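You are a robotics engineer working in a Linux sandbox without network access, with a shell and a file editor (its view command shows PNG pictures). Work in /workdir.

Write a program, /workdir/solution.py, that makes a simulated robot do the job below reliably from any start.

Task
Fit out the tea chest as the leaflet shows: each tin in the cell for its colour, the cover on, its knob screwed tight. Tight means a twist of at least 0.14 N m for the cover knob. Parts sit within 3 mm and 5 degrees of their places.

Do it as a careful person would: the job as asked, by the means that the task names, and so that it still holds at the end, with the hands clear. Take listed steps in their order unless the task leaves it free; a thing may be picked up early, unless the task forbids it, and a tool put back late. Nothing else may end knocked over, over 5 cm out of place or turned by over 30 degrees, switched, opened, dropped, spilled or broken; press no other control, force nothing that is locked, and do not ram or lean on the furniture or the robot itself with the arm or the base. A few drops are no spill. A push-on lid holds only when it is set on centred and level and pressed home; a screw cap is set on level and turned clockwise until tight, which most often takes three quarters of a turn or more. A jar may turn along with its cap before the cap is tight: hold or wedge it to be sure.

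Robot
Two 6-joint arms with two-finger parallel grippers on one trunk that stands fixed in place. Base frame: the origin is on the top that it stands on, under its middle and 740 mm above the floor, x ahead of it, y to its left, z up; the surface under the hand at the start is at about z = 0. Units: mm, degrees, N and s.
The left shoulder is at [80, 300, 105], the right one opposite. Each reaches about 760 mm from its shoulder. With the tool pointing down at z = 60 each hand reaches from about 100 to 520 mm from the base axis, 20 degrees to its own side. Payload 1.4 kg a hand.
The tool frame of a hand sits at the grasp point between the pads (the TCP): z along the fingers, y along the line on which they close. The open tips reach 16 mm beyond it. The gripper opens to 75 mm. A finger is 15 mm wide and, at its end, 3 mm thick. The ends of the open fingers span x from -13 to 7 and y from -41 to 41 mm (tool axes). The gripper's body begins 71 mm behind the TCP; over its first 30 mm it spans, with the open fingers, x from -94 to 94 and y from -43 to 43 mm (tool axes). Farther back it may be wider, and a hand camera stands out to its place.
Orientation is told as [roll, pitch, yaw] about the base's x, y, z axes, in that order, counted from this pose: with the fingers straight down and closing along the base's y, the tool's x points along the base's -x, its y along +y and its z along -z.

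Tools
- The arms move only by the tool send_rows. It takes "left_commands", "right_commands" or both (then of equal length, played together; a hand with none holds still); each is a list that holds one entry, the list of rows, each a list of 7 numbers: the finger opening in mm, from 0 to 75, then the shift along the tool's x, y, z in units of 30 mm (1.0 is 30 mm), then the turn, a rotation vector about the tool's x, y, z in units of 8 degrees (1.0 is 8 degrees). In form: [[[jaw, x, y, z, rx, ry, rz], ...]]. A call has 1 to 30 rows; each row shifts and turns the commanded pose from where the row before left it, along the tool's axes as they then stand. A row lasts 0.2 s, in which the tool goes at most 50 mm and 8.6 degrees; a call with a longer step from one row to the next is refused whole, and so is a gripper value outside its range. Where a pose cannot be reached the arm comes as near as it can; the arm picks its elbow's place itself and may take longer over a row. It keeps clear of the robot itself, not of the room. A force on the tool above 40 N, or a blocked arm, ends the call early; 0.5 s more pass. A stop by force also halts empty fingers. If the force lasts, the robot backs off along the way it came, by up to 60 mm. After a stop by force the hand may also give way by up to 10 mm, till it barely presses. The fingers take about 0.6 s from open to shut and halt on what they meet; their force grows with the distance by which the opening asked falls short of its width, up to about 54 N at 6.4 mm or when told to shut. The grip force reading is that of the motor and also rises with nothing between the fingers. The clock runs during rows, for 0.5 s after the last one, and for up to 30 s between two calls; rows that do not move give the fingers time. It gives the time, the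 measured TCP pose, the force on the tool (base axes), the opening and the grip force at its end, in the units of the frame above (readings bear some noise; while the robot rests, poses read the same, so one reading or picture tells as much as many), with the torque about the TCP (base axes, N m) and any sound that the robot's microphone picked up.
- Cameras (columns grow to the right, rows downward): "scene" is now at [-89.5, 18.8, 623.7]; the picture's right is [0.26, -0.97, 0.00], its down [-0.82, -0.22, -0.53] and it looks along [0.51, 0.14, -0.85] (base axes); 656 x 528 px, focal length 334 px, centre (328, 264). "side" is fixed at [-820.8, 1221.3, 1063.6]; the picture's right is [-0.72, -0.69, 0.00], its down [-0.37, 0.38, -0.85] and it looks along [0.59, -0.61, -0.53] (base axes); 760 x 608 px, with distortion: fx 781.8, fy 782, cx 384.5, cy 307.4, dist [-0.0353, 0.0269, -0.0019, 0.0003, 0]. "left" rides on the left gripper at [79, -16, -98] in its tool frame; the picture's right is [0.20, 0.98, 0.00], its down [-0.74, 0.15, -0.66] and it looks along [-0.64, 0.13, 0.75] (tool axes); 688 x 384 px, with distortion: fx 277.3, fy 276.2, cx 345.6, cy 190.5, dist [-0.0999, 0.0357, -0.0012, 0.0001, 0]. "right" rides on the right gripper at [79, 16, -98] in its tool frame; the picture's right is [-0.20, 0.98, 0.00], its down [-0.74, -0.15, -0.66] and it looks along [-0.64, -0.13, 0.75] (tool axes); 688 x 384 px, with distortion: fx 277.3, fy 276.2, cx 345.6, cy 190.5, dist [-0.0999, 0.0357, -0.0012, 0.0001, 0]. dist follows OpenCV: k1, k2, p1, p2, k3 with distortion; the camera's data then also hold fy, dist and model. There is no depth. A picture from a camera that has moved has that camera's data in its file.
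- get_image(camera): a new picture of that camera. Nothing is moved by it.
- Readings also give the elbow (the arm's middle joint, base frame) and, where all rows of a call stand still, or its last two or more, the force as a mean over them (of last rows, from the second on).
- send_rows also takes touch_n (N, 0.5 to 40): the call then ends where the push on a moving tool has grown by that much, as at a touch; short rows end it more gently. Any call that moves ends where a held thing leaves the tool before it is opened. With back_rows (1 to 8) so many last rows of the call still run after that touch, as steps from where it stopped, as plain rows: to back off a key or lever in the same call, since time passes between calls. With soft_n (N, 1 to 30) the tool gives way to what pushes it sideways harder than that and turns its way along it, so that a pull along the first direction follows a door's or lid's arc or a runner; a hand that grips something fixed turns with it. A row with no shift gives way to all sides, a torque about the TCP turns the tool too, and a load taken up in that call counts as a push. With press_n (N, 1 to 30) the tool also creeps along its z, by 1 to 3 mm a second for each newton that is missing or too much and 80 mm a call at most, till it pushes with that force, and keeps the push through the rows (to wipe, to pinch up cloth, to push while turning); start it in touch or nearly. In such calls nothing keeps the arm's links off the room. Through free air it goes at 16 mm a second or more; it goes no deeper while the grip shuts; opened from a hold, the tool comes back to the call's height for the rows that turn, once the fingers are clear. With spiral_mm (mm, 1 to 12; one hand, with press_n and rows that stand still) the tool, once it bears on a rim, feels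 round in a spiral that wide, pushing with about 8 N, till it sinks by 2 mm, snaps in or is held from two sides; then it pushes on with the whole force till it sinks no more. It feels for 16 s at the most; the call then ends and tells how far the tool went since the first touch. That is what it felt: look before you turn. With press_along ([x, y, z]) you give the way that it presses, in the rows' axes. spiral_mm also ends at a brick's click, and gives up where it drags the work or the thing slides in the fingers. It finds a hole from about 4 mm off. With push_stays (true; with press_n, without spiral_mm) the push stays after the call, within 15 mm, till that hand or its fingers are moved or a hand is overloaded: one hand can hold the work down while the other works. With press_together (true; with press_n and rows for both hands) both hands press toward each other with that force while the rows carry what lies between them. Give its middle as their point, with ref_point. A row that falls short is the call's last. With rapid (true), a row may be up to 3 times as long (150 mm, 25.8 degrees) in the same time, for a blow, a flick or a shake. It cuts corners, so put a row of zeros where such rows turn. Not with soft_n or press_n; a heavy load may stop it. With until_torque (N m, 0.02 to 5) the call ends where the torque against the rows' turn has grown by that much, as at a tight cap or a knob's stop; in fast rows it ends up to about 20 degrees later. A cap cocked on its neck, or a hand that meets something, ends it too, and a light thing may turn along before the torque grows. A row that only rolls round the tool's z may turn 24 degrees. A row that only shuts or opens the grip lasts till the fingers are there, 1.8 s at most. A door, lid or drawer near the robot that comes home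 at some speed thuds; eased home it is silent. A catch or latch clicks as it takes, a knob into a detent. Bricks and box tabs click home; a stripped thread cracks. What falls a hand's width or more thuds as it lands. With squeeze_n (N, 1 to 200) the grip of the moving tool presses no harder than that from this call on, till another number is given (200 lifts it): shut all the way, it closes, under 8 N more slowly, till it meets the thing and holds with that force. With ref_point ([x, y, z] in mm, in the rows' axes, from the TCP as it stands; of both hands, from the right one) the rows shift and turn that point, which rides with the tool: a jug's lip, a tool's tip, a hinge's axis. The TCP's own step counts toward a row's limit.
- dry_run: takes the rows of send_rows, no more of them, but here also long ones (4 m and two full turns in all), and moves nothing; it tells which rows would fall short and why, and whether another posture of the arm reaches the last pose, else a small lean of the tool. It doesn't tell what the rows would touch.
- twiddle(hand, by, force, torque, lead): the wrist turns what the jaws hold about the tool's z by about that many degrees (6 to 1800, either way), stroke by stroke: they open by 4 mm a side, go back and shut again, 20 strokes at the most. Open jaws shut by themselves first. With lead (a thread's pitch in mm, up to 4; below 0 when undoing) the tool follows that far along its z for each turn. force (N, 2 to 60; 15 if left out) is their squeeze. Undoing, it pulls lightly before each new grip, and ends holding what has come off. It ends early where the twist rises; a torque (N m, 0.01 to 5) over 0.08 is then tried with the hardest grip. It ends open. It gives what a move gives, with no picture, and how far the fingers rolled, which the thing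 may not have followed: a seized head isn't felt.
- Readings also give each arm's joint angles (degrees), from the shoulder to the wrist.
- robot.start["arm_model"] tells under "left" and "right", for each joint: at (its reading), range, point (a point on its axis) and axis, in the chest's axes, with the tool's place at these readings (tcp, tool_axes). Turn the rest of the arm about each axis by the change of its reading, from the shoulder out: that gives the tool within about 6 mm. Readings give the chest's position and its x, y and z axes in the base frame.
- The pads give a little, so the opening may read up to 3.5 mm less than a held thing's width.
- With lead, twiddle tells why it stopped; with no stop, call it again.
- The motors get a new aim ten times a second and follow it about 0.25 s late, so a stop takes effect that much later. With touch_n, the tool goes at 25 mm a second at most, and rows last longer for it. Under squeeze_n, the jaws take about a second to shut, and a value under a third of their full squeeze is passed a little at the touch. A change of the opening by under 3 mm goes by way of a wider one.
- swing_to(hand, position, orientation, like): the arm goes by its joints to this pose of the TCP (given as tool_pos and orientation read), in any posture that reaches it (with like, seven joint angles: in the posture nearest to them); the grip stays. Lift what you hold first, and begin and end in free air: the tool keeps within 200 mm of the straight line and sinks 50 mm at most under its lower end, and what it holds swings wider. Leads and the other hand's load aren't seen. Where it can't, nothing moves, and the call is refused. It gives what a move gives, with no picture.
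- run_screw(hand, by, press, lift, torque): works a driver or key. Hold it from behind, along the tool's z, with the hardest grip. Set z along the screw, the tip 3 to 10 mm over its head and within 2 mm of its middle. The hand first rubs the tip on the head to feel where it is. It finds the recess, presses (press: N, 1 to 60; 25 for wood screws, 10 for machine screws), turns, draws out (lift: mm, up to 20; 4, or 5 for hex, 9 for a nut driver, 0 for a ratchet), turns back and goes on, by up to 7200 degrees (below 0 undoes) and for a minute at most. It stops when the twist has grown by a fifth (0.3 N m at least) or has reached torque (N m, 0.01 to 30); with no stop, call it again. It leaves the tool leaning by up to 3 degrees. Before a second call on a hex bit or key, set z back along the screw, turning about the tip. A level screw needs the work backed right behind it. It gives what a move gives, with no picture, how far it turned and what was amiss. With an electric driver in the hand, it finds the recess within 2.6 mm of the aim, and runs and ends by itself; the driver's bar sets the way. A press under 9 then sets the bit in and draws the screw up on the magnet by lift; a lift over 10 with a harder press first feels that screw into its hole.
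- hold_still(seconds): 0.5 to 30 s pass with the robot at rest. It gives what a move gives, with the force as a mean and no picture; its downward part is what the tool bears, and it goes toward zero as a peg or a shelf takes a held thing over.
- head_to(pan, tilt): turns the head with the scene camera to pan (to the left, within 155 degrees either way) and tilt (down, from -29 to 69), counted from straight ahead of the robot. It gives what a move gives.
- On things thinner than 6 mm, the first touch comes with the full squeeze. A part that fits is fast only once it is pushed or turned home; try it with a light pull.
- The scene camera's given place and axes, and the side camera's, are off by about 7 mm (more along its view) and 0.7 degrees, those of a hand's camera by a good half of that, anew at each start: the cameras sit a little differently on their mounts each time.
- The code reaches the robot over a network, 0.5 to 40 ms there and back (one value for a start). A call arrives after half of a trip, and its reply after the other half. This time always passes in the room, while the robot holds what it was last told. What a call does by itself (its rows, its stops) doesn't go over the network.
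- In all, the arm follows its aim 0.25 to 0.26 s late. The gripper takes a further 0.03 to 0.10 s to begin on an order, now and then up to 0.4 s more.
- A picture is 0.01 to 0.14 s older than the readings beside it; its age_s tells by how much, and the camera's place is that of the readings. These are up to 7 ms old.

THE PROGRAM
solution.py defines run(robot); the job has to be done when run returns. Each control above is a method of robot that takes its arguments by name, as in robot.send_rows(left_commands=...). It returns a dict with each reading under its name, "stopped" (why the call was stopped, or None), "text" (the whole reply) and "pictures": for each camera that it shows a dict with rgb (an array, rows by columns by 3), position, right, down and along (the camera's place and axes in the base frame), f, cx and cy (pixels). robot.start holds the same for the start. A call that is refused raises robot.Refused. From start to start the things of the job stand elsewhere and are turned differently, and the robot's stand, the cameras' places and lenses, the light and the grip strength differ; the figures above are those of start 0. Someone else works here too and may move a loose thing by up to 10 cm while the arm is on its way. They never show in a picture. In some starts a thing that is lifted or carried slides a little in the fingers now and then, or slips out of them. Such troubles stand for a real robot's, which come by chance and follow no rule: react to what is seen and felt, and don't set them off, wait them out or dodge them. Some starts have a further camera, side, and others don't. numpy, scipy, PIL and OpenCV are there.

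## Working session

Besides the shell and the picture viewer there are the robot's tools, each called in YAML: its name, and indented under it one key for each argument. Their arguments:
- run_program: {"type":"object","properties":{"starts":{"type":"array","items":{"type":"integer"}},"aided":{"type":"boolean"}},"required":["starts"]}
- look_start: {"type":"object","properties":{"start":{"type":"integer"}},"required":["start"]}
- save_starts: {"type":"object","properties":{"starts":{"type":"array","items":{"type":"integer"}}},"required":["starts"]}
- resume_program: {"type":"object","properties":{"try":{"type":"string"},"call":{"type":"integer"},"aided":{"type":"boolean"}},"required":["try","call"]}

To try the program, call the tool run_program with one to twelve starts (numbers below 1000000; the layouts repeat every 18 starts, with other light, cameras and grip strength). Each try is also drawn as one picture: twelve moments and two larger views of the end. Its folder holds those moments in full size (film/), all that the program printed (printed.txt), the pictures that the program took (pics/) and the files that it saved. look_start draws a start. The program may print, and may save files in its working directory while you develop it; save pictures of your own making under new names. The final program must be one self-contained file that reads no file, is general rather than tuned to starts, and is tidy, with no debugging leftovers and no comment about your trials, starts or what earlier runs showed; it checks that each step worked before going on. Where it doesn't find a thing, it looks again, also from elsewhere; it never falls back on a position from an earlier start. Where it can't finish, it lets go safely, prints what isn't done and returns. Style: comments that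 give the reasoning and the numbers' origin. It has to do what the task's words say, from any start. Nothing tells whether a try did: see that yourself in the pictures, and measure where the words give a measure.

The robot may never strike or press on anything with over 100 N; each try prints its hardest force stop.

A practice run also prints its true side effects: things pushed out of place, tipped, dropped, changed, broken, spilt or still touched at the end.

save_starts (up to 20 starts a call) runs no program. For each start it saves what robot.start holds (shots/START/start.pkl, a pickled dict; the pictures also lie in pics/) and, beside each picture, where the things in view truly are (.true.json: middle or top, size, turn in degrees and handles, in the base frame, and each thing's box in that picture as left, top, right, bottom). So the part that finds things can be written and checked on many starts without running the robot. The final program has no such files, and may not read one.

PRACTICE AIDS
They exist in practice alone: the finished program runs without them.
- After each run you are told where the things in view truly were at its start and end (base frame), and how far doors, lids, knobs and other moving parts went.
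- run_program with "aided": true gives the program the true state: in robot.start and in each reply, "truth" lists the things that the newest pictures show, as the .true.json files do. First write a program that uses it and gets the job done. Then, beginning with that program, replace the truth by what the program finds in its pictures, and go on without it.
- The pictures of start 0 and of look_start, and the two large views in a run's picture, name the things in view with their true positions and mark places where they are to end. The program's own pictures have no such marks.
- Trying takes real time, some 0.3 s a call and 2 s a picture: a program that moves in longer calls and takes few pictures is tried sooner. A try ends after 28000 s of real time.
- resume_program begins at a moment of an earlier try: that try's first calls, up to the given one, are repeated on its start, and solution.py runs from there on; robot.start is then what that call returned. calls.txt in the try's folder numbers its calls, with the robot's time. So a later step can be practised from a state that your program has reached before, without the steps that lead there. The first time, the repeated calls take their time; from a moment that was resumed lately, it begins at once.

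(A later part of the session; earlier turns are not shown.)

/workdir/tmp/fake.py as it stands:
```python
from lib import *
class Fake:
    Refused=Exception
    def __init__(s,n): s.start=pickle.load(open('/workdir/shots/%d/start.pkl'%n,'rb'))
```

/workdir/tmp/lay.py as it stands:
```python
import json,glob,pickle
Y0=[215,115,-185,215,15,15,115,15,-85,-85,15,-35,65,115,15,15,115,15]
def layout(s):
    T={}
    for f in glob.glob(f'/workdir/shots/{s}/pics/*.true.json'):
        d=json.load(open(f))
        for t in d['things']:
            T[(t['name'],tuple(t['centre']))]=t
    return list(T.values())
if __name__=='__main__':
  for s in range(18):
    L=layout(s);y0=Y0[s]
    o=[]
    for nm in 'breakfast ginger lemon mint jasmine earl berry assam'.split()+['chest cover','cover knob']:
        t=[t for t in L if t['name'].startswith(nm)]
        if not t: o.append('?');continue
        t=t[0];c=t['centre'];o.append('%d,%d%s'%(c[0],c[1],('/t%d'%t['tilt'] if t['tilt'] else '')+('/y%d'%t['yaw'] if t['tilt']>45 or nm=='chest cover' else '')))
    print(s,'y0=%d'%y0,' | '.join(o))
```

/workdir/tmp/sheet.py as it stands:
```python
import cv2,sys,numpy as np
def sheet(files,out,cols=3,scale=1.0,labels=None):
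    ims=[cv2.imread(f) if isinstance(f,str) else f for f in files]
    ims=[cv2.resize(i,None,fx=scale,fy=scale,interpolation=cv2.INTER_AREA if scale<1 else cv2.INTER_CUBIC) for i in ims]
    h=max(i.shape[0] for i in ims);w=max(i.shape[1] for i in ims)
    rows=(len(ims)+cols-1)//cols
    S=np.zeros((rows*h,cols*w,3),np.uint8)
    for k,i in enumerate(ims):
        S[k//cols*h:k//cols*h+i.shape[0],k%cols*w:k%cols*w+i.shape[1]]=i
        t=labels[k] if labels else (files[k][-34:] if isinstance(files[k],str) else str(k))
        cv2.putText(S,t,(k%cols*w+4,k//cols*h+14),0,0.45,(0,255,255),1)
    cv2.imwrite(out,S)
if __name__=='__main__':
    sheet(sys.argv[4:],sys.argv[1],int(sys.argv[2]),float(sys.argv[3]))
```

```bash
cd /workdir && cat src/60_bench.py; grep -E "^\[?(500|501|502|503|504|505|506) " runs/038_start92/moves.txt | cut -c1-260; ./pv 038_start91 280 414 && cp tmp/a.png tmp/b.png
```

```text
# ---------------------------------------------------------------- the workplace

Find = collections.namedtuple("Find", "merit pose")
APART = 33.0  # the robot halts its arms where their models are about 25 mm apart


class Bench:
    """What is known of the workplace, and how the arms get about and look around in it."""

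    def __init__(self, robot):
        self.robot, self.dice = robot, np.random.default_rng(1)
        self.arms = [Arm(robot, "left"), Arm(robot, "right")]
        self.chest, self.cover, self.knob = Chest(), Cover("cover"), Knob("knob")
        self.dividers = [Divider(slot) for slot in range(4)]
        self.tins = [Tin(tea) for tea in TEAS]
        self.parts = [*self.dividers, *self.tins, self.cover, self.knob]  # in the leaflet's order
        head = np.array(robot.start["pictures"]["scene"]["position"])
        self.mast = [rod("mast", 0 * Z, 75 * Z, 48), rod("mast", 60 * Z, head - [45, 0, 110], 26),
                     rod("mast", head - [45, 0, 130], head + [-20, 0, 60], 50)]
        self.worktop = Thing("worktop", frame(), [Solid((0, 0, -50), (2000, 2000, 50))])
        self.fixtures = [self.worktop, *self.mast]
        self.board = self.leaflet = self.spots = None
        self.racks, self.views, self.done = [], [], []
        self.mishaps = []   # (arm, posture) where the present step went wrong; these are shunned
        self.attempt = None  # the same for what is being tried now
        self.origin = None  # the tool's pose where the part in hand was taken
        self.fumbles = 0    # how many setbacks there have been since
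        self.vain_searches = 0  # in a row
        # While something hasn't been found, it may be anywhere, and as high as the cover's stud.
        self.unseen = [Thing("unseen", frame(), [Solid((0, 0, 0), (2000, 2000, 100))])]
        self.ceiling = True

    def place_fixtures(self):
        """The board lies under the chest, the leaflet leans behind it, and walls stand
        behind and to the right of the worktop."""
        kit = frame(self.chest.place * [1, 1, 0], self.chest.pose[:3, :3])
        self.board = Thing("board", kit, [Solid((25, 0, 0), (160, 430, BOARD_TOP))])
        self.leaflet = Thing("leaflet", nudged(kit, [196, 0, 0, 0, 30, 0]), [Solid((20, 0, 160), (20, 190, 160))])
        walls = Thing("walls", kit, [Solid((0, -720, 0), (2000, 100, 2000)), Solid((490, 0, 0), (100, 2000, 2000))])
        self.fixtures += [self.board, self.leaflet, walls]
        self.spots = self.grounded(carry(kit, np.mgrid[-410:340:4, -570:580:4, 0:1].reshape(3, -1).T))
        for thing in (self.leaflet, self.mast[0], *[arm.body()[1] for arm in self.arms]):
            self.spots = self.spots[thing.distance(self.spots + 10 * Z) > 0]

    def grounded(self, points):
        """The points of the worktop or the board that lie under some points."""
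        flat = points * [1.0, 1, 0]
        return flat + BOARD_TOP * Z * (self.board.distance(flat) < 0)[..., None]

    def things(self, *left_out):
        return [thing for thing in (self.chest, *self.parts, *self.racks)
                if thing.pose is not None and thing not in left_out]

    def other(self, arm):
        return self.arms[arm is self.arms[0]]

    def obstacles(self, arm, *left_out):
        """All that may be in an arm's way, but for the other arm, which can give way."""
        feet = [piece for one in self.arms for piece in one.body()[:2]]
        return self.things(arm.load, *left_out) + self.fixtures + self.unseen * self.ceiling + feet

    # ------------------------------------------------------------ getting about

    def asides(self, arm):
        """The postures into which an arm can step aside."""
        postures = [REST + [swing, 0, 0, 0, 0, 0] for swing in (0, -25, -50, -80, 25)]
        return list(itertools.compress(postures, arm.clearances(postures, self.fixtures) > 20))

    def elbow_room(self, arm, postures):
        """For each posture of an arm, how far the other arm can get out of its way."""
        other = self.other(arm)
        return np.max([arm.clearances(postures, other.body(aside)[2:]) for aside in self.asides(other)], 0)

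    def travel(self, arm, joints):
        """Takes an arm to a posture. The other one first steps aside if it must."""
        other = self.other(arm)
        asides = [other.joints, *self.asides(other)]
        rooms = [arm.clearances([arm.joints, joints], other.body(aside)[2:]) for aside in asides]
        for aside, (now, then) in sorted(zip(asides, rooms), key=lambda pair: -min(pair[1][1], 80)):
            way = then > APART and arm.route(joints, self.obstacles(arm) + other.body(aside, 20))
            if way and aside is not other.joints:
                retreat = now > APART and other.route(aside, self.obstacles(other) + arm.body(margin=20))
                if not retreat:
                    continue
                other.move(retreat, other.pace)
            if way:
                arm.move(way, arm.pace)
                return arm.anchor()
        if joints is REST or arm.is_resting:
            raise Setback("there is no free way for the %s arm" % arm.name)
        self.rest(arm)  # from there it leaves the other one most room to move
        return self.travel(arm, joints)

    def rest(self, arm):
        if not arm.is_resting:
            self.travel(arm, REST)

    def vantages(self, arm, target, distances, count):
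        """Free postures, chosen at random, from which the hand's camera sees a point just
        past the fingertips."""
        dice, mount, found = self.dice, arm.calibration.mount(), []
        outward = heading(target - shoulder(arm.side))
        for _ in range(count):
            axes = (spin(outward * Z) @ spin([dice.uniform(-40, 40), dice.uniform(-50, 5), 0])
                    @ spin(dice.uniform(-115, 115) * Z) @ TOOL_DOWN)
            sight = axes @ mount[:3, :3] @ unit([dice.uniform(-0.3, 0.3), -0.3, 1])
            eye = target - sight * dice.uniform(*distances)
            if sight[2] < -0.6:
                joints = arm.calibration.joints(frame(eye - axes @ mount[:3, 3], axes))
                if leeway(joints) > 6 and arm.own_gap(joints) > 15:
                    found.append(joints)
        if not found:
            return np.empty((0, 6))
        cargo = carry(arm.grip, arm.load.skin()) if arm.load else None
        room = np.minimum(arm.clearances(found, self.obstacles(arm), cargo=cargo), self.elbow_room(arm, found))
        return np.array(found)[room > 40]

    # ------------------------------------------------------------ looking

    def hand_view(self, arm):
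        arm.play([arm.aim])  # lets the joints come to rest
        view = arm.view()
        view.screens += [*self.other(arm).body(), *arm.body()[:3], *self.mast, self.leaflet]
        return view

    def scene_views(self, pans=(0, 40, -40)):
        for pan in pans:
            self.robot.head_to(pan=pan, tilt=58)
            self.robot.hold_still(seconds=0.5)  # a picture is older than its camera's pose
            picture = self.robot.get_image(camera="scene")["pictures"]["scene"]
            view = View(picture)
            view.screens = [*self.arms[0].body(), *self.arms[1].body(), *self.mast[:2]]
            keep(None, view, picture)  #DEV
            yield view

    def close_views(self, target, arm=None, distances=(200, 340), count=3):
        """Hand views of a point from postures far apart, the nearest unhindered one first."""
        arms = [arm] if arm else sorted(self.arms, key=lambda one: length(target - shoulder(one.side)))
        for arm in arms:
            postures = self.vantages(arm, target, distances, 250)
            if len(postures):
                break
        else:
            return
        mount = arm.calibration.mount()
        around = target + 22 * circle(6)
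        screens = [thing for thing in self.things() if thing.distance(target) > 5] + self.mast
        hidden = np.array([np.any([thing.hides((arm.calibration.tool(joints) @ mount)[:3, 3], around, 0)
                                   | np.zeros(6, bool) for thing in screens], 0).sum() for joints in postures])
        cost = 40 * hidden + np.abs(postures - arm.joints).max(1)
        for _ in range(count):
            joints = postures[cost.argmin()]
            cost = cost + 200 * np.exp(-length(postures - joints) / 60)
            yield from self.tour(arm, [joints])

    def sweep(self, arm, count=4):
        """Takes hand views of the parts of the worktop that have been seen least."""
        points = self.spots[::97] + 30 * Z
        postures = np.vstack([self.vantages(arm, target, (260, 400), 60)
                              for target in self.dice.choice(points, 60)])
        trial, mount, gains = self.hand_view(arm), arm.calibration.mount(), []
        seen = sum(view.sharpness(points) for view in (trial, *self.views))
        for joints in postures:
            trial.pose = arm.calibration.tool(joints) @ mount
            gains.append(trial.sharpness(points))
        chosen = []
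        for _ in range(count):
            best = np.exp(-(seen + gains) / 1.5).sum(1).argmin()
            seen = seen + gains[best]
            gains[best] = 0 * seen
            chosen.append(postures[best])
        self.views += self.tour(arm, chosen)

    def tour(self, arm, postures):
        """Hand views from some postures, always going on to the nearest one."""
        while postures:
            postures.sort(key=lambda joints: -np.abs(joints - arm.joints).max())
            with contextlib.suppress(Setback):  # one view fewer does no harm
                self.travel(arm, postures.pop())
                yield self.hand_view(arm)

    def perches(self, others, near):
        """Places near a point for the middle of something that rests on or against others."""
        places = near * [1, 1, 0] + np.mgrid[-200:200:6, -200:200:6, 18:140:6].reshape(3, -1).T
        others = [other for other in others if other.distance(near * [1, 1, 0]) < 240]
        room = np.min([other.distance(places) for other in (*others, self.leaflet)], 0)
        return places[(room > 12) & (room < 40)]

    def spot(self, part, near, radius):
        """Searches the views for a part, within a radius of a point. Gives its finds, the
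        best one first."""
        others = self.things(part) + self.mast[:2]
        ground = self.spots[self.spots[:, 2] >= BOARD_TOP * (part in self.dividers)]  # racks stand on the board
        searches = [(part.rests(), ground, 0), (part.upsets(), ground, 0)]
        if part.leanings() and part.last_seen is not None:
            searches.append((part.leanings(), self.perches(others, part.last_seen), 0.05))
        finds = []
        for rests, places, handicap in searches:
            places = places[length((places - near)[:, :2]) < radius]
            if rests and len(places) and all(find.merit < part.SURE for find in finds):
                for guess in guesses_for(part, self.views, rests, places, others):
                    doubt = part.DOUBT.copy()
                    if not handicap:  # on the ground, its height is known
                        doubt[:3] += (0.5 - doubt[:3]) * guess[2, :3] ** 2
                    merit, pose = borne_out(part, self.views, guess, doubt, others)
                    finds.append(Find(merit - handicap, pose))
        for view in self.views:
            view.matches.clear()  # they take much memory
        finds.sort(key=lambda find: -find.merit)
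        note('spot', part.name, *[('%.2f' % merit, pose[:3, 3].round(), pose[:3, 2]) for merit, pose in finds[:1]])  #DEV
        return finds

    def pin_down(self, part):
        """Searches all views for a part. Doubtful finds are looked at from close by, one
        after the other, until one of them convinces."""
        best, visited = Find(part.ENOUGH, None), []
        for find in self.spot(part, 0 * Z, np.inf):
            place = carry(find.pose, part.probes.mean(0))
            if best.merit > 0.62 or find.merit < 0.2 or len(visited) == 4:
                break
            if all(length(place - other) > 70 for other in visited):
                visited.append(place)
                if find.merit < 0.68:
                    self.views += self.close_views(place, count=2)
                closer = [find] if find.merit >= 0.68 else self.spot(part, place, 70)
                best = max([best, *closer], key=lambda one: one.merit)
        part.pose = best.pose
        return part.pose is not None

    def find(self, parts):
        """Looks from more and more places until all the parts are found."""
        for _ in range(3):
            for arm in self.arms:
                with contextlib.suppress(Setback):
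                    self.rest(arm)
            self.views += self.scene_views()
            # The plainest colours come last, when all else that looks like them is known.
            parts = [part for part in sorted(parts, key=lambda one: (one is self.knob, one.colour[0] is None))
                     if not self.pin_down(part)]
            if not parts:
                break
            for arm in self.arms:
                self.sweep(arm)

    def find_again(self, part):
        """Looks for a part that has been moved or has fallen: first around its last place."""
        if part.pose is not None:
            part.last_seen, part.pose = self.grounded(part.place), None
        self.views, self.ceiling = [], True
        for arm in self.arms:
            if not arm.load:
                arm.jaw = OPEN  # the fingers then hide least
        if part.last_seen is not None:
            self.views += self.close_views(part.last_seen + 30 * Z, distances=(260, 400))
        if not (self.views and self.pin_down(part)):
            self.find([part])
        self.views, self.ceiling = [], part.pose is None
        self.vain_searches = self.vain_searches + 1 if part.pose is None else 0
        if part.pose is None:
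            raise Missing(part)

    def find_chest(self):
        places = np.mgrid[150:560:5, -500:500:5, BOARD_TOP:BOARD_TOP + 1].reshape(3, -1).T
        for swing in (0, 25):  # the second time with the hands elsewhere
            for arm in self.arms:
                arm.move([arm.lifted(arm.joints, 60), REST + [swing, 0, 0, 0, 0, 0]], 220)
            for view in self.scene_views():
                for guess in guesses_for(self.chest, [view], self.chest.rests(), places):
                    fit = Fit(self.chest, [view], guess, [5, 5, 8, 1, 1, 3])
                    note('chest', fit.pose[:3, 3], fit.merit, fit.exposed)  #DEV
                    if fit.merit > 0.4 and fit.exposed > 0.5:
                        # Its height is known, and tells how far along the line of sight it is.
                        middle = view.on_level(view.project(carry(fit.pose, 20 * Z)), BOARD_TOP + 20)[0]
                        self.chest.pose = frame(middle - 20 * Z, spin(heading(fit.pose[:3, 0]) * Z))
                        return self.place_fixtures()
        raise Setback("the tea chest is nowhere to be seen")

    # ------------------------------------------------------------ calibrating

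    def sight_chest(self, arm, view):
        """Notes how a view shows the chest, for the arm's calibration."""
        known, guess = len(arm.calibration.sightings), self.chest.pose
        if known < 3:  # the error may still be more than from dot to dot
            places = self.spots[length(self.spots - self.chest.place) < 90]
            guess = (guesses_for(self.chest, [view], self.chest.rests(), places) + [guess])[0]
        fit = Fit(self.chest, [view], guess, np.array([12, 12, 10, 2.5, 2.5, 3]) / (1 + known / 4))
        fit = Fit(self.chest, [view], fit.pose, [3, 3, 3, 1, 1, 1])
        note('sight', arm.name, change_between(self.chest.pose, fit.pose), fit.count, '%.2f' % fit.share)  #DEV
        if fit.count < 90 or fit.share < 0.7:
            return False
        weight = Calibration.weight(fit.spread, [0.3] * 3 + [0.06] * 3)
        arm.calibration.sightings.append(
            ((arm.joints, arm.lean), self.chest.pose, inverse(view.pose) @ fit.pose, weight))
        return True

    def calibrate(self, arm):
        """Looks at the chest from postures as unlike each other as can be, and fits the
        arm's errors to what it sees of the chest and of its own fingers."""
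        self.rest(self.other(arm))
        postures = self.vantages(arm, self.chest.place + 20 * Z, (220, 350), 900)
        # The first view, made with all errors still in, is the one nearest to the rest posture.
        chosen = [postures[length(postures - REST).argmin()]]
        while len(chosen) < 10:
            apart = np.min([length((postures - one) / postures.std(0)) for one in chosen], 0)
            chosen.append(postures[apart.argmax()])
        views = []
        for view in self.tour(arm, chosen):
            views.append((view, arm.joints, arm.lean))
            if self.sight_chest(arm, view):
                arm.calibration.see_fingers(view, arm.opening)
                arm.calibration.solve()
        for view, *posture in views:
            view.screens[0].pose = arm.calibration.tool(*posture)
            view.pose = view.screens[0].pose @ arm.calibration.mount()
            self.views.append(view)
        note('calibrated', arm.name, arm.calibration.values, 'misses', np.sqrt((arm.calibration.misses() ** 2).mean(1)))  #DEV

    def survey(self):
        self.find_chest()
        for arm in self.arms[::-1]:
            self.calibrate(arm)
        # All places count from the chest as the scene camera saw it, a few cm off at worst.
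        # The arms' feet show by how much, and the mast stands between them.
        for piece in self.mast:
            piece.pose[:2, 3] += np.mean([arm.calibration.values[6:8] for arm in self.arms], 0)
        for arm in self.arms:
            self.sweep(arm)
            self.rest(arm)
        self.find(self.parts)
        self.views, self.ceiling = [], False
500 r at [ 136.  -508.    53.7] q [-105.    1.  137.   56.   51.   73.] lag [ 0.05 -0.5  -0.53  0.72 -0.77  0.17] F [-0.9  1.4 -1.1] M [-0.02  0.08 -0.02] w 46.5
501 r at [ 307.7 -194.9  213.6] q [ 11. -28. 115.  51.  70.  -9.] lag [ 0.36 -0.39 -0.68 -1.25  0.49 -0.45] F [-0.9  0.  -2.4] M [0.04 0.05 0.02] w 46.5
502 r at [ 302.2 -164.3  138.1] q [ 19. -33. 138.  28.  72. -15.] lag [ 0.06  0.05  0.96 -0.72  0.03 -0.34] F [0.2 0.4 2.3] M [-0.04  0.02 -0.03] w 46.2
503 r at [ 302.3 -164.1  137.9] q [ 20. -33. 138.  28.  72. -14.] lag [ 0.01  0.06  0.85 -0.53 -0.04 -0.45] F [ 0.4 -0.1  2.5] M [-0.02 -0.02 -0.02] w 46.2
504 r at [ 317.1 -150.1  141.9] q [ 21. -29. 137.  23.  72. -13.] lag [ 0.45  1.69 -0.08  0.77  1.14  0.31] F [-3.2 -1.3  2.9] M [-0.05 -0.02 -0.01] w 46.2
505 r at [ 318.2 -150.   142.4] q [ 21. -29. 137.  23.  72. -13.] lag [ 0.09 -0.17  0.15  0.12  0.21  0.1 ] F [0.  0.4 0.2] M [-0.02  0.01  0.01] w 46.2
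506 r at [ 318.1 -150.2  142.5] q [ 21. -29. 137.  23.  72. -13.] lag [ 0.1  -0.11  0.12  0.12  0.2   0.1 ] F [0.6 0.  0.7] M [-0.02 -0.04 -0.02] w 46.2
```

View /workdir/tmp/b.png

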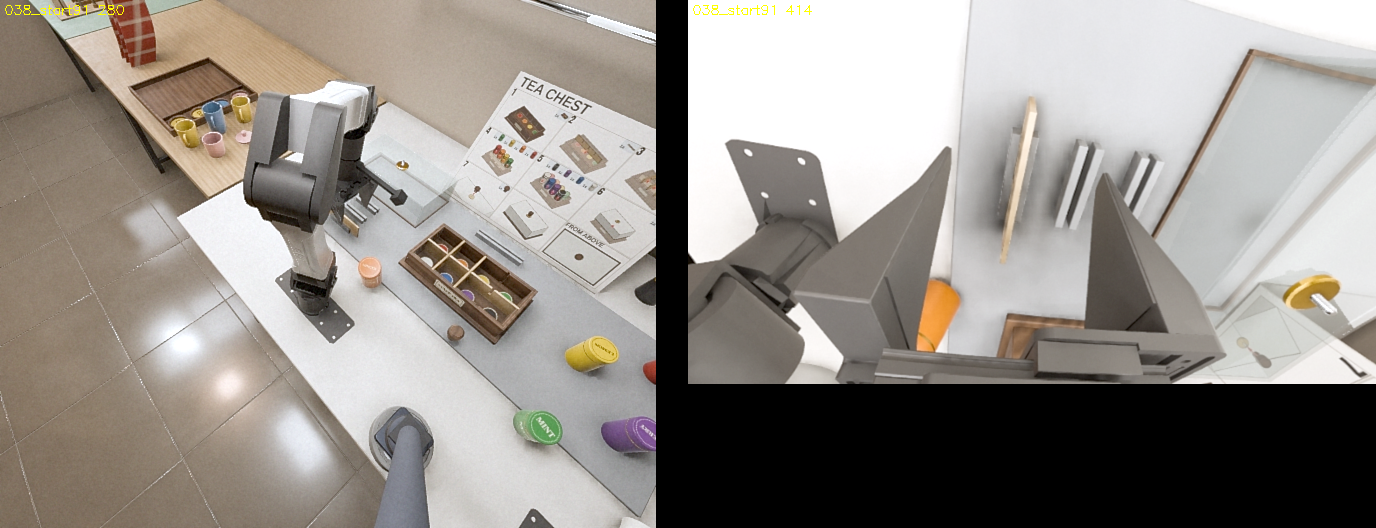

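```bash
cd /workdir && cat tmp/off.py && cat pv && ./pv 038_start92 494 507 512 && ls runs/038_start92/v5* | head
```

```text
from lib import *
import glob
from sheet import sheet
from lay import layout
from fake import Fake
class A(Arm):
    def __init__(s,side,joints,opening,values):
        s.side,s.joints,s.opening,s.lean=side,joints,opening,np.zeros(6);s.calibration=Calibration(side);s.calibration.values=values
def load(run,n,values=None):
    run=glob.glob('/workdir/runs/%s*'%run)[0]
    d=pickle.load(open('%s/v%03d.pkl'%(run,n),'rb'));N=sorted(int(f.split('/v')[-1][:-4]) for f in glob.glob(run+'/v*.pkl'));f=sorted(glob.glob(run+'/pics/*.png'),key=lambda f:int(f.split('/')[-1].split('_')[0]))[N.index(n)-len(N)]
    d['picture']['rgb']=cv2.imread(f)[...,::-1].copy()
    arms=[A(*a) for a in d['arms']]
    if values and 'side' in d:
        c=Calibration(d['side']);c.values=values[d['side']];d['tool']=c.tool(d['joints'],d['lean']);d['pose']=d['tool']@c.mount()
    v=View(d['picture'],d['pose']);v.d=d;v.arms=arms;v.n=n
    v.screens=[Hand(d['side'],d['opening'],d['tool'])]+arms[d['side']>0].body() if 'side' in d else arms[0].body()+arms[1].body()
    return v
def numbers(run): return sorted(int(f.split('/v')[-1][:-4]) for f in glob.glob('/workdir/runs/%s*/v*.pkl'%run))
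def img(v,s=2,g=.6): return cv2.resize((np.clip(v.rgb[...,::-1]*1.2,0,1)**g*255).astype(np.uint8),None,fx=s,fy=s,interpolation=cv2.INTER_CUBIC)
def dots(im,v,P,s=2,c=(0,255,0),r=1):
    for p in v.project(P): cv2.circle(im,tuple(int(x) for x in np.clip(((p+.5)*s-.5)*16,-1e6,1e6)),int(16*r),c,-1,cv2.LINE_AA,4)
def rect(v,o,a,b,ra,rb,s=4,grid=10,g=.5):
    A_,B_=np.meshgrid(np.arange(ra[0],ra[1],1/s),np.arange(rb[0],rb[1],1/s))
    im=sample(img(v,4,g),(v.project(o+A_[...,None]*a+B_[...,None]*b)+.5)*4-.5).copy()
    for x in range(-200,200,grid):
        for y in range(-200,200,grid):
            cv2.circle(im,(int((x-ra[0])*s),int((y-rb[0])*s)),2 if x==0 or y==0 else 1,(0,0,255) if x%(5*grid)==0 or y%(5*grid)==0 else (0,200,0),-1)
    return im
def bench(run,label='cal'):
    f=sorted(glob.glob('/workdir/runs/%s*/ck_*_%s.pk'%(run,label)))[-1]
    job=restored(Fake(int(run.split('start')[1])%18),open(f,'rb').read());return job,DEV['calls']
def true_of(s,part,job):
    from lay import Y0
    key={'cover':'chest cover','knob':'cover knob'}.get(part.name,part.name.split()[0])
    L=[l for l in layout(s%18) if l['name'].startswith(key)]
    kit=job.board.pose
    return [(carry(kit,np.array(l['centre'])-[338,Y0[s%18],48*(part.name=='cover')]),l['tilt'],l['yaw']) for l in L]
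#!/usr/bin/env python3
"""pv RUN n n ... [RUN n n ...] -> tmp/a.png"""
import sys,os; sys.path.insert(0,'/workdir/tmp')
if os.path.exists('/workdir/tmp/a.png'): os.remove('/workdir/tmp/a.png')
from off import *
ims=[];L=[]
for a in sys.argv[1:]:
    if '_' in a: run=a
    else:
        n=min(numbers(run),key=lambda k:abs(k-int(a))); ims.append(img(load(run,n),1,.75)); L.append('%s %d'%(run,n))
sheet(ims,'/workdir/tmp/a.png',int(os.environ.get('C',2)),float(os.environ.get('S',1)),L)
runs/038_start92/v507.pkl
runs/038_start92/v512.pkl
runs/038_start92/v550.pkl
runs/038_start92/v555.pkl
runs/038_start92/v565.pkl
runs/038_start92/v595.pkl
```

View /workdir/tmp/a.png

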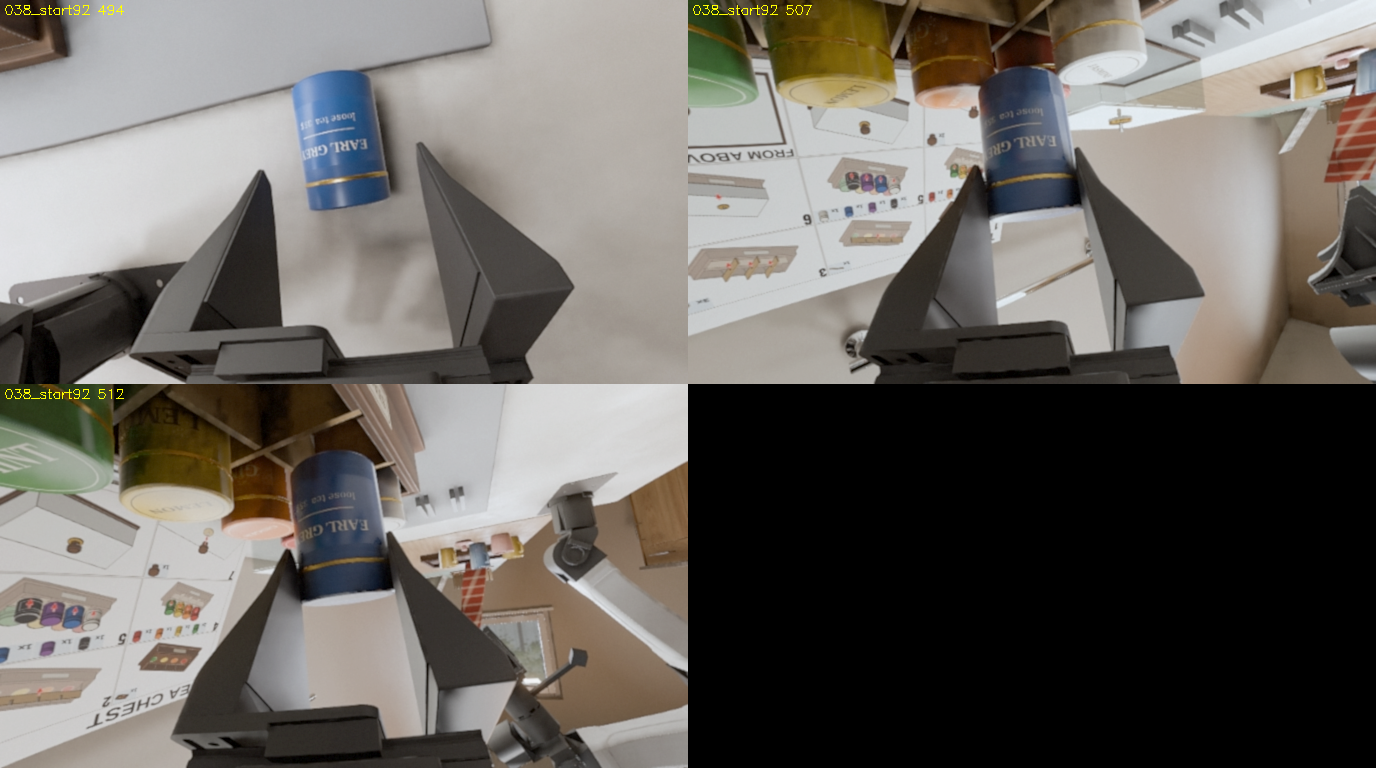

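```bash
cd /workdir && cat src/40_things.py
```

```text
# ---------------------------------------------------------------- the things
# Sizes are the parts' own, measured in calibrated pictures. A colour is given as ranges of
# hue, saturation and value in a balanced picture, in which the worktop has the value 0.65.

BOARD_TOP = 8.0
FLOOR, RIM = 10.0, 50.0  # of the chest, over its foot
PITCH = 56.0             # from cell to cell


def within(values, low, high, soft):
    """1 inside a range, fading to 0 over a soft border."""
    return np.clip(1 + np.minimum(values - low, high - values) / soft, 0, 1)


def colour_match(hsv, colour):
    hues, saturations, values = colour
    match = within(hsv[..., 1], *saturations, 0.12) * within(np.log(hsv[..., 2] + 1e-3), *np.log(values), 0.35)
    if hues:
        off = (hsv[..., 0] - np.mean(hues) + 180) % 360 - 180
        match = match * within(np.abs(off), 0, np.ptp(hues) / 2, 3 + np.ptp(hues) / 4)
    return match.astype(np.float32)


def hold(point, pad, tilt, yaw=0):
    """The tool's pose in a part's axes: a point of the pads lies on a point of the part, and
    the hand comes from above, leaning toward its camera's side by the tilt."""
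    return frame(point, spin(yaw * Z) @ spin(tilt * Y) @ spin(180 * X)) @ frame(-np.array(pad))


class Thing:
    """Something with a pose (None while that is unknown), a shape and a look."""

    solids = ()
    colour = None
    probes = None   # points that should show in that colour
    distinct = 0.7  # how firmly an outline must have another colour outside
    DOUBT = np.array([3, 3, 1, 0.7, 0.7, 2])  # of a pose that a search gives
    ENOUGH = 0.45   # the merit from which a fit is believed
    SURE = 0.62     # and from which no other way of resting is tried
    HELD_DOUBT = np.array([2.5, 0.4, 2.5, 0.3, 2.5, 0.2])  # of its pose between the pads
    TILES = 8       # how many patches of the worktop a search tests
    footprint = np.zeros((1, 3))  # seen from above, none of it is over 30 mm from one of these
    margin = 0.0    # room to keep free around it
    last_seen = None  # where it was before it went missing

    def __init__(self, name, pose=None, solids=None):
        self.name, self.pose = name, pose
        if solids:
            self.solids = solids

    @property
    def opaque(self):
        return self.solids

    @property
    def place(self):
        return self.pose[:3, 3]

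    def distance(self, points):
        local = carry(inverse(self.pose), points)
        return np.min([solid.distance(local) for solid in self.solids], 0) - self.margin

    def hides(self, eye, points, grow):
        back = inverse(self.pose)
        eye, points = carry(back, eye), carry(back, points)
        return np.any([solid.hides(eye, points, grow) for solid in self.opaque
                       if solid.distance(eye) > 10], 0)  # a camera doesn't see its own housing

    def skin(self):
        return np.vstack([solid.skin() for solid in self.solids])

    def clashes(self, pose, other):
        """Whether, at a pose, this thing would take up room that another one fills."""
        twin = Thing(self.name, pose, self.solids)
        return min(other.distance(carry(pose, self.core())).min(),
                   twin.distance(carry(other.pose, other.core())).min()) < 12

    def core(self):
        """Points well inside, for where a pose is only roughly known."""
        return np.vstack([Solid(solid.middle, np.maximum(solid.half - 16, 0.1), solid.is_round).skin(10)
                          for solid in self.solids])

    def marks(self, eye):
        return np.vstack([box_marks(solid, eye) for solid in self.solids])

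    def facing_marks(self, eye):
        """The marks that the thing itself doesn't hide from an eye."""
        rows = self.marks(eye)
        for solid in self.opaque:
            rows = rows[~solid.hides(eye, rows[:, :3], -0.4)]
        return rows

    def likeness(self, view, colour=None):
        """For each pixel, how much it looks like this thing, from 0 to 1."""
        colour = colour or self.colour
        if colour not in view.matches:
            view.matches[colour] = colour_match(view.hsv, colour)
        return view.matches[colour]

    def probe(self, view, points):
        return sample(self.likeness(view), view.project(points))

    def stances(self):
        """The poses at the origin in which it may be set down for a while."""
        return []

    def upsets(self):
        """The poses in which it can rest at the origin, other than upright."""
        return []

    def leanings(self):
        """The attitudes that it may have when it has fallen on or against something."""
        return []

    def variants(self, pose, ground):
        """What a rough pose over a point of the ground may stand for: guesses for a close
        fit, each with its doubt and a handicap."""
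        return [(pose, self.DOUBT, 0)]

    def frailty(self, hold):
        """What a hold adds to the awkwardness of a move by being less sure than the others."""
        return 0

    def openings(self, hold):
        """The least and the greatest opening with which a hold is taken or left."""
        return self.LOOSE, self.WIDE

    def twins(self, pose):
        """The poses in which it would fill the same room."""
        return [pose, nudged(pose, [0, 0, 0, 0, 0, 180])]

    def twin_like(self, pose, model):
        return min(self.twins(pose), key=lambda twin: length(change_between(model, twin)[3:]))

    def turn_between(self, a, b):
        return length(change_between(a, self.twin_like(b, a))[3:])

    def is_near(self, a, b, shift, turn):
        return length(a[:3, 3] - b[:3, 3]) < shift and self.turn_between(a, b) < turn


# The teas and their colours in the leaflet's order, which is that of the chest's cells.
TEAS = {"breakfast": ((2, 15), (0.5, 1), (0.15, 1.2)), "ginger": ((22, 33), (0.62, 1), (0.25, 1.3)),
        "lemon": ((40, 54), (0.45, 1), (0.2, 1.3)), "mint": ((80, 140), (0.24, 1), (0.08, 0.9)),
        "jasmine": (None, (0, 0.18), (0.3, 1.4)), "earl grey": ((200, 228), (0.35, 1), (0.1, 1)),
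        "berry": ((262, 305), (0.25, 1), (0.08, 0.9)), "assam": (None, (0, 0.35), (0.01, 0.26))}


class Chest(Thing):
    """Its origin is the middle of its foot; x points to the back row, y to the red end.
    Once a divider or a tin is in, it counts as a piece of the chest."""

    PLINTH = Solid((0, 0, 5), (72, 128, 5))
    WALLS = (*[Solid((58.5 * s, 0, 30), (4.5, 119, 20)) for s in (1, -1)],
             *[Solid((0, 114.5 * s, 30), (63, 4.5, 20)) for s in (1, -1)])
    # Its edges are rounded, so it shows about a millimetre less at top and foot.
    SHOWN = tuple(Solid(solid.middle, solid.half - Z) for solid in (PLINTH, *WALLS))
    # Each cell's floor has a dot of its tea's colour.
    DOTS = np.array([[PITCH * row, PITCH * (1.5 - cell), FLOOR] for row in (0.5, -0.5) for cell in range(4)])
    DOT_RADIUS = 15.7
    colour = ((15, 35), (0.28, 0.9), (0.04, 0.55))

    def __init__(self):
        super().__init__("tea chest")
        self.contents, self.probes = {}, self.DOTS.copy()

    @property
    def solids(self):
        return (self.PLINTH, *self.WALLS, *self.contents.values())

    @property
    def opaque(self):
        return (*self.SHOWN, *self.contents.values())

    def rests(self):
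        return [frame(axes=spin(yaw * Z)) for yaw in range(-30, 31, 5)]

    def probe(self, view, points):
        pixels = view.project(points)
        return np.stack([sample(self.likeness(view, colour), pixels[..., cell, :])
                         for cell, colour in enumerate(TEAS.values())], -1)

    def marks(self, eye):
        rows = [ring_marks(dot, self.DOT_RADIUS, LIGHT_INSIDE, 20) for dot in self.DOTS]
        rows += [ring_marks(piece.middle + 35 * Z, Tin.RING, ANY_LINE, 16) if piece.is_round
                 else box_marks(piece, eye, LIGHT_INSIDE) for piece in self.contents.values()]
        walls = box_marks(Solid((0, 0, 30), (62.9, 118.9, 19.1)), eye)
        # Where the walls stand before the plinth, wood meets wood and shows no edge.
        walls = walls[~self.PLINTH.hides(eye, eye + 3 * (walls[:, :3] - eye), 1.5)]
        return np.vstack(rows + [walls, box_marks(self.SHOWN[0], eye)])

    def encloses(self, point):
        """Whether a point lies between its walls, seen from above."""
        return (np.abs(carry(inverse(self.pose), point)[:2]) < [PITCH, 2 * PITCH]).all()

    def take_in(self, part):
        shape, place = part.solids[0], carry(inverse(self.pose), part.place)
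        if shape.is_round:  # a tin has 2 mm of play in its cell; a divider has hardly any
            self.contents[part] = Solid((*place[:2], part.home[2, 3]), shape.half, is_round=True)
            self.probes[part.cell, 2] = FLOOR + 70
        else:
            self.contents[part] = Solid(part.home[:3, 3], np.abs(part.home[:3, :3]) @ shape.half)
        part.pose = None

    def single_out(self, part):
        part.pose = self.pose @ frame(self.contents.pop(part).middle, part.home[:3, :3])


class Divider(Thing):
    """Its origin is its middle; x runs along it, z is up when it stands in the chest."""

    colour = ((28, 42), (0.18, 0.62), (0.2, 1.0))
    HALF_HEIGHT = 19.0
    DOUBT = np.array([4.5, 3, 1, 0.7, 0.7, 2])
    TILES = 50
    WIDE, LOOSE = 28.0, 16.0
    ABOVE, WEIGHT = 52.0, 0.15

    def __init__(self, slot):
        """Slot 0 runs along the chest, slots 1 to 3 across it."""
        self.half = 57.5 if slot else 113.5
        super().__init__("short divider %d" % slot if slot else "long divider",
                         solids=[Solid((0, 0, 0), (self.half, 2, self.HALF_HEIGHT))])
        self.home = (frame((0, PITCH * (2 - slot), FLOOR + self.HALF_HEIGHT)) if slot
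                     else frame((FLOOR + self.HALF_HEIGHT) * Z, spin(90 * Z)))
        self.probes = np.linspace((-self.half + 4, 0, 12), (self.half - 4, 0, 12), 8)
        self.rails = [Solid((0, 6 * s, -12), (0.6 * self.half, 3, 7)) for s in (1, -1)]  # while in its rack

    @property
    def opaque(self):
        return [*self.solids, *self.rails]

    def rests(self):
        return [frame(self.HALF_HEIGHT * Z, spin(yaw * Z)) for yaw in range(80, 101, 5)]

    def clashes(self, pose, other):
        return other.name != "rack" and super().clashes(pose, other)

    def holds(self):
        # Between the notches, the tips 15 mm under the top edge and so 9 mm over the rails.
        return [hold((x, 0, 4), (0, 0, TIP), tilt) for x in (34, 88) if x < self.half
                for tilt in range(-10, 41, 5)]

    def marks(self, eye):
        return box_marks(self.solids[0], eye, gap=3.0)


class Turned(Thing):
    """A round thing. Its origin is its middle; z points to its top."""

    profile = ()
    DOUBT = np.array([3, 3, 2, 5, 5, 0.01])  # it may lean on the board's edge
    HELD_DOUBT = np.array([2.5, 1.5, 2.5, 2.5, 2.5, 0.2])  # the pads touch it in two spots only

    def skin(self):
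        return np.vstack([radius * circle(12) + z * Z for radius, z in self.profile])

    def resting(self, slant, yaw):
        """Its pose on level ground at the origin."""
        angle = math.radians(slant)
        height = (np.array(self.profile) @ [math.sin(angle), -math.cos(angle)]).max()
        return frame(height * Z, spin(yaw * Z) @ spin(slant * Y))

    def rests(self):
        return [self.resting(0, 0)]

    def stances(self):
        return self.rests()

    def upsets(self):
        return [self.resting(90, yaw) for yaw in range(0, 360, 24)] + [self.resting(180, 0)]

    def leanings(self):
        return [frame(axes=spin(yaw * Z) @ spin(slant * Y))
                for slant, count in zip(range(0, 181, 30), (1, 6, 10, 12, 10, 6, 1))
                for yaw in np.arange(count) * 360 / count]

    def variants(self, pose, ground):
        """One view tells little of its slant and height, so it is taken to rest on level
        ground unless it fits much better otherwise. It may also be the other way round."""
        variants = []
        for way, handicap in ((pose, 0), (pose @ frame(axes=spin(180 * Y)), 0.14)):
            variants.append((way, self.DOUBT, handicap + 0.08))
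            slant = 90 * round(angle_between(way[:3, 2], Z) / 90)
            level = frame(ground) @ self.resting(slant, heading(way[:3, 2]))
            if self.is_near(level, way, 14, 25):
                doubt = np.array([[3, 3, 1.2], [0.6, 0.6, 5]]) @ np.abs(level[:3, :3])
                variants.append((level, doubt.ravel(), handicap))
        return variants

    def twins(self, pose):
        level = self.twin_like(pose, frame(axes=spin(heading(pose[:3, 2]) * Z)))
        return [nudged(level, [0, 0, 0, 0, 0, yaw]) for yaw in range(0, 360, 10)]

    def twin_like(self, pose, model):
        axis = pose[:3, 2]
        x = unit(np.cross(model[:3, 1], axis) + 1e-6)
        return frame(pose[:3, 3], np.array([x, np.cross(axis, x), axis]).T)

    def turn_between(self, a, b):
        return angle_between(a[:3, 2], b[:3, 2])


class Tin(Turned):
    solids = (Solid((0, 0, 0), (24, 24, 35), is_round=True),)
    opaque = (Solid((0, 0, 0), (23.5, 23.5, 34), is_round=True),)
    profile = ((22.6, -35), (23.9, -33.7), (23.9, 33.8), (22.7, 35))
    probes = np.vstack([16 * circle(3, z, z + 360) + z * Z for z in (-27, 0, 27)])
    WIDE, LOOSE = 70.0, 55.0
    ABOVE, WEIGHT = 50.0, 0.7
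    RING = 19.5

    def __init__(self, tea):
        super().__init__(tea + " tin")
        self.colour, self.cell = TEAS[tea], list(TEAS).index(tea)
        self.home = frame(Chest.DOTS[self.cell] + 35 * Z)
        if tea == "jasmine":
            self.distinct = 0.0  # white on white
        if self.colour[0] is None:
            self.TILES = 200  # black and white are everywhere

    def holds(self):
        """By its top, the tips 18 mm down the 30 that stand proud of the chest. A lying tin
        can also be taken by its middle or its foot, or, where its sides are hemmed in, by its ends."""
        sideways = [(26, 70), (26, 90), (0, 60), (0, 75), (0, 90), (0, 105), (0, 120), (0, 130),
                    *[(-27, tilt) for tilt in (90, 105, 120, 130, 140, 160, 180)]]
        return ([hold((33 - abs(tilt) / 6) * Z, -2 * X, tilt) for tilt in range(-55, 60, 5)]
                + [hold((36.5 - tilt / 6) * Z, -6 * X, tilt) for tilt in range(0, 50, 5)]
                + [hold(height * Z, 5 * Z, sense * tilt) for height, tilt in sideways for sense in (1, -1)]
                + [hold(31 * end * Z, 11 * Z, sense * (90 - end * slant))
                   for slant in range(15, 41, 5) for end in (1, -1) for sense in (1, -1)]
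                + [frame(axes=spin(90 * sense * X)) @ hold(5 * Z, 5 * Z, 0) for sense in (1, -1)])

    def frailty(self, hold):
        if hold[2, 2] < -0.68:  # by its top, where a shallow hold is only for want of room
            return 1.0 * (hold[0, 3] > 3)
        # Between its ends the pads have no room to spare, and on its rim they have little of it.
        return 10 * (abs(hold[2, 1]) > 0.7) + 6 * (abs(hold[2, 3]) > 33.5)

    def openings(self, hold):
        return (OPEN, OPEN) if abs(hold[2, 1]) > 0.7 else (self.LOOSE, self.WIDE)

    def marks(self, eye):
        """Its outline, the gold band, and the ring printed on its lid, unless that is seen edge-on."""
        ring = ring_marks(35 * Z, self.RING, ANY_LINE, 30 * (angle_between(eye - 35 * Z, Z) < 70))
        return np.vstack([turned_marks(self.profile, eye, 3.5), ring_marks(20.8 * Z, 23.9, ANY_LINE, 44), ring])


class Knob(Turned):
    solids = (Solid((0, 0, 7), (15, 15, 9), is_round=True), Solid((0, 0, -9), (9, 9, 7), is_round=True))
    opaque = (Solid((0, 0, 7.5), (15, 15, 3.5), is_round=True),)
    profile = ((8.9, -16), (9.3, -4.2), (14.9, 1.8), (14.9, 12.8), (10.4, 16))
    colour = ((16, 32), (0.25, 0.75), (0.08, 0.7))
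    probes = np.vstack([10 * circle(5) + 8 * Z, -8 * Z])
    SURE = 1.0
    WIDE, LOOSE = 56.0, 44.0
    ABOVE, WEIGHT = 30.0, 0.1
    home = frame((FLOOR + 82.6 + 16) * Z)

    def holds(self):
        """By its head, or by its stem if that points up."""
        return ([hold(7 * Z, 9 * Z, tilt) for tilt in (*range(-60, 61, 5), -105, -90, -75, 75, 90, 105)]
                + [hold(-10 * Z, 11 * Z, tilt) for tilt in range(120, 241, 5)])

    def marks(self, eye):
        return turned_marks(self.profile, eye, 2.0)


class Cover(Thing):
    """Its origin is the middle of its open underside; its axes are the chest's."""

    solids = (Solid((0, 0, 39.5), (67.5, 123.5, 39.5)), Solid((0, 0, 87), (8, 8, 8), is_round=True))
    opaque = (Solid((0, 0, 81), (15, 15, 1.5), is_round=True),)
    colour = ((34, 50), (0.45, 1), (0.2, 1.2))  # of the brass plate under the stud
    probes = 10 * circle(6) + 82 * Z
    PLATE = ((16, 79.1), (16, 81.6), (15, 82.6))
    footprint = np.mgrid[-46:47:46, -102:103:34, 0:1].reshape(3, -1).T
    WIDE, LOOSE = 30.0, 24.0
    ABOVE, WEIGHT = 82.0, 3.2
    HELD_DOUBT = np.array([1.5, 1.5, 1.5, 2, 2, 2])
    home = frame(FLOOR * Z)
    # The brown edging round its foot is all that shows clearly of the clear box.
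    EDGING = (*[Solid((65.8 * s, 0, 2.6), (1.9, 120, 1.95)) for s in (1, -1)],
              *[Solid((0, 121.7 * s, 2.6), (64, 1.9, 1.95)) for s in (1, -1)])

    def rests(self):
        return [frame(axes=spin(yaw * Z)) for yaw in range(0, 180, 4)]

    def stances(self):
        return [frame(axes=spin(yaw * Z)) for yaw in range(0, 180, 45)]

    def holds(self):
        # By the stud, the tips just over the plate.
        return [hold(88.5 * Z, (2, 0, 12), tilt, yaw) for tilt in range(0, 41, 5) for yaw in range(0, 180, 10)]

    def marks(self, eye):
        rows = [box_marks(strip, eye, DARK_INSIDE, 8.0) for strip in self.EDGING]
        lengthwise = [row[np.abs(row[:, 3:6]) @ strip.half > 10] for row, strip in zip(rows, self.EDGING)]
        return np.vstack([turned_marks(self.PLATE, eye, 2.0)] + lengthwise)
```

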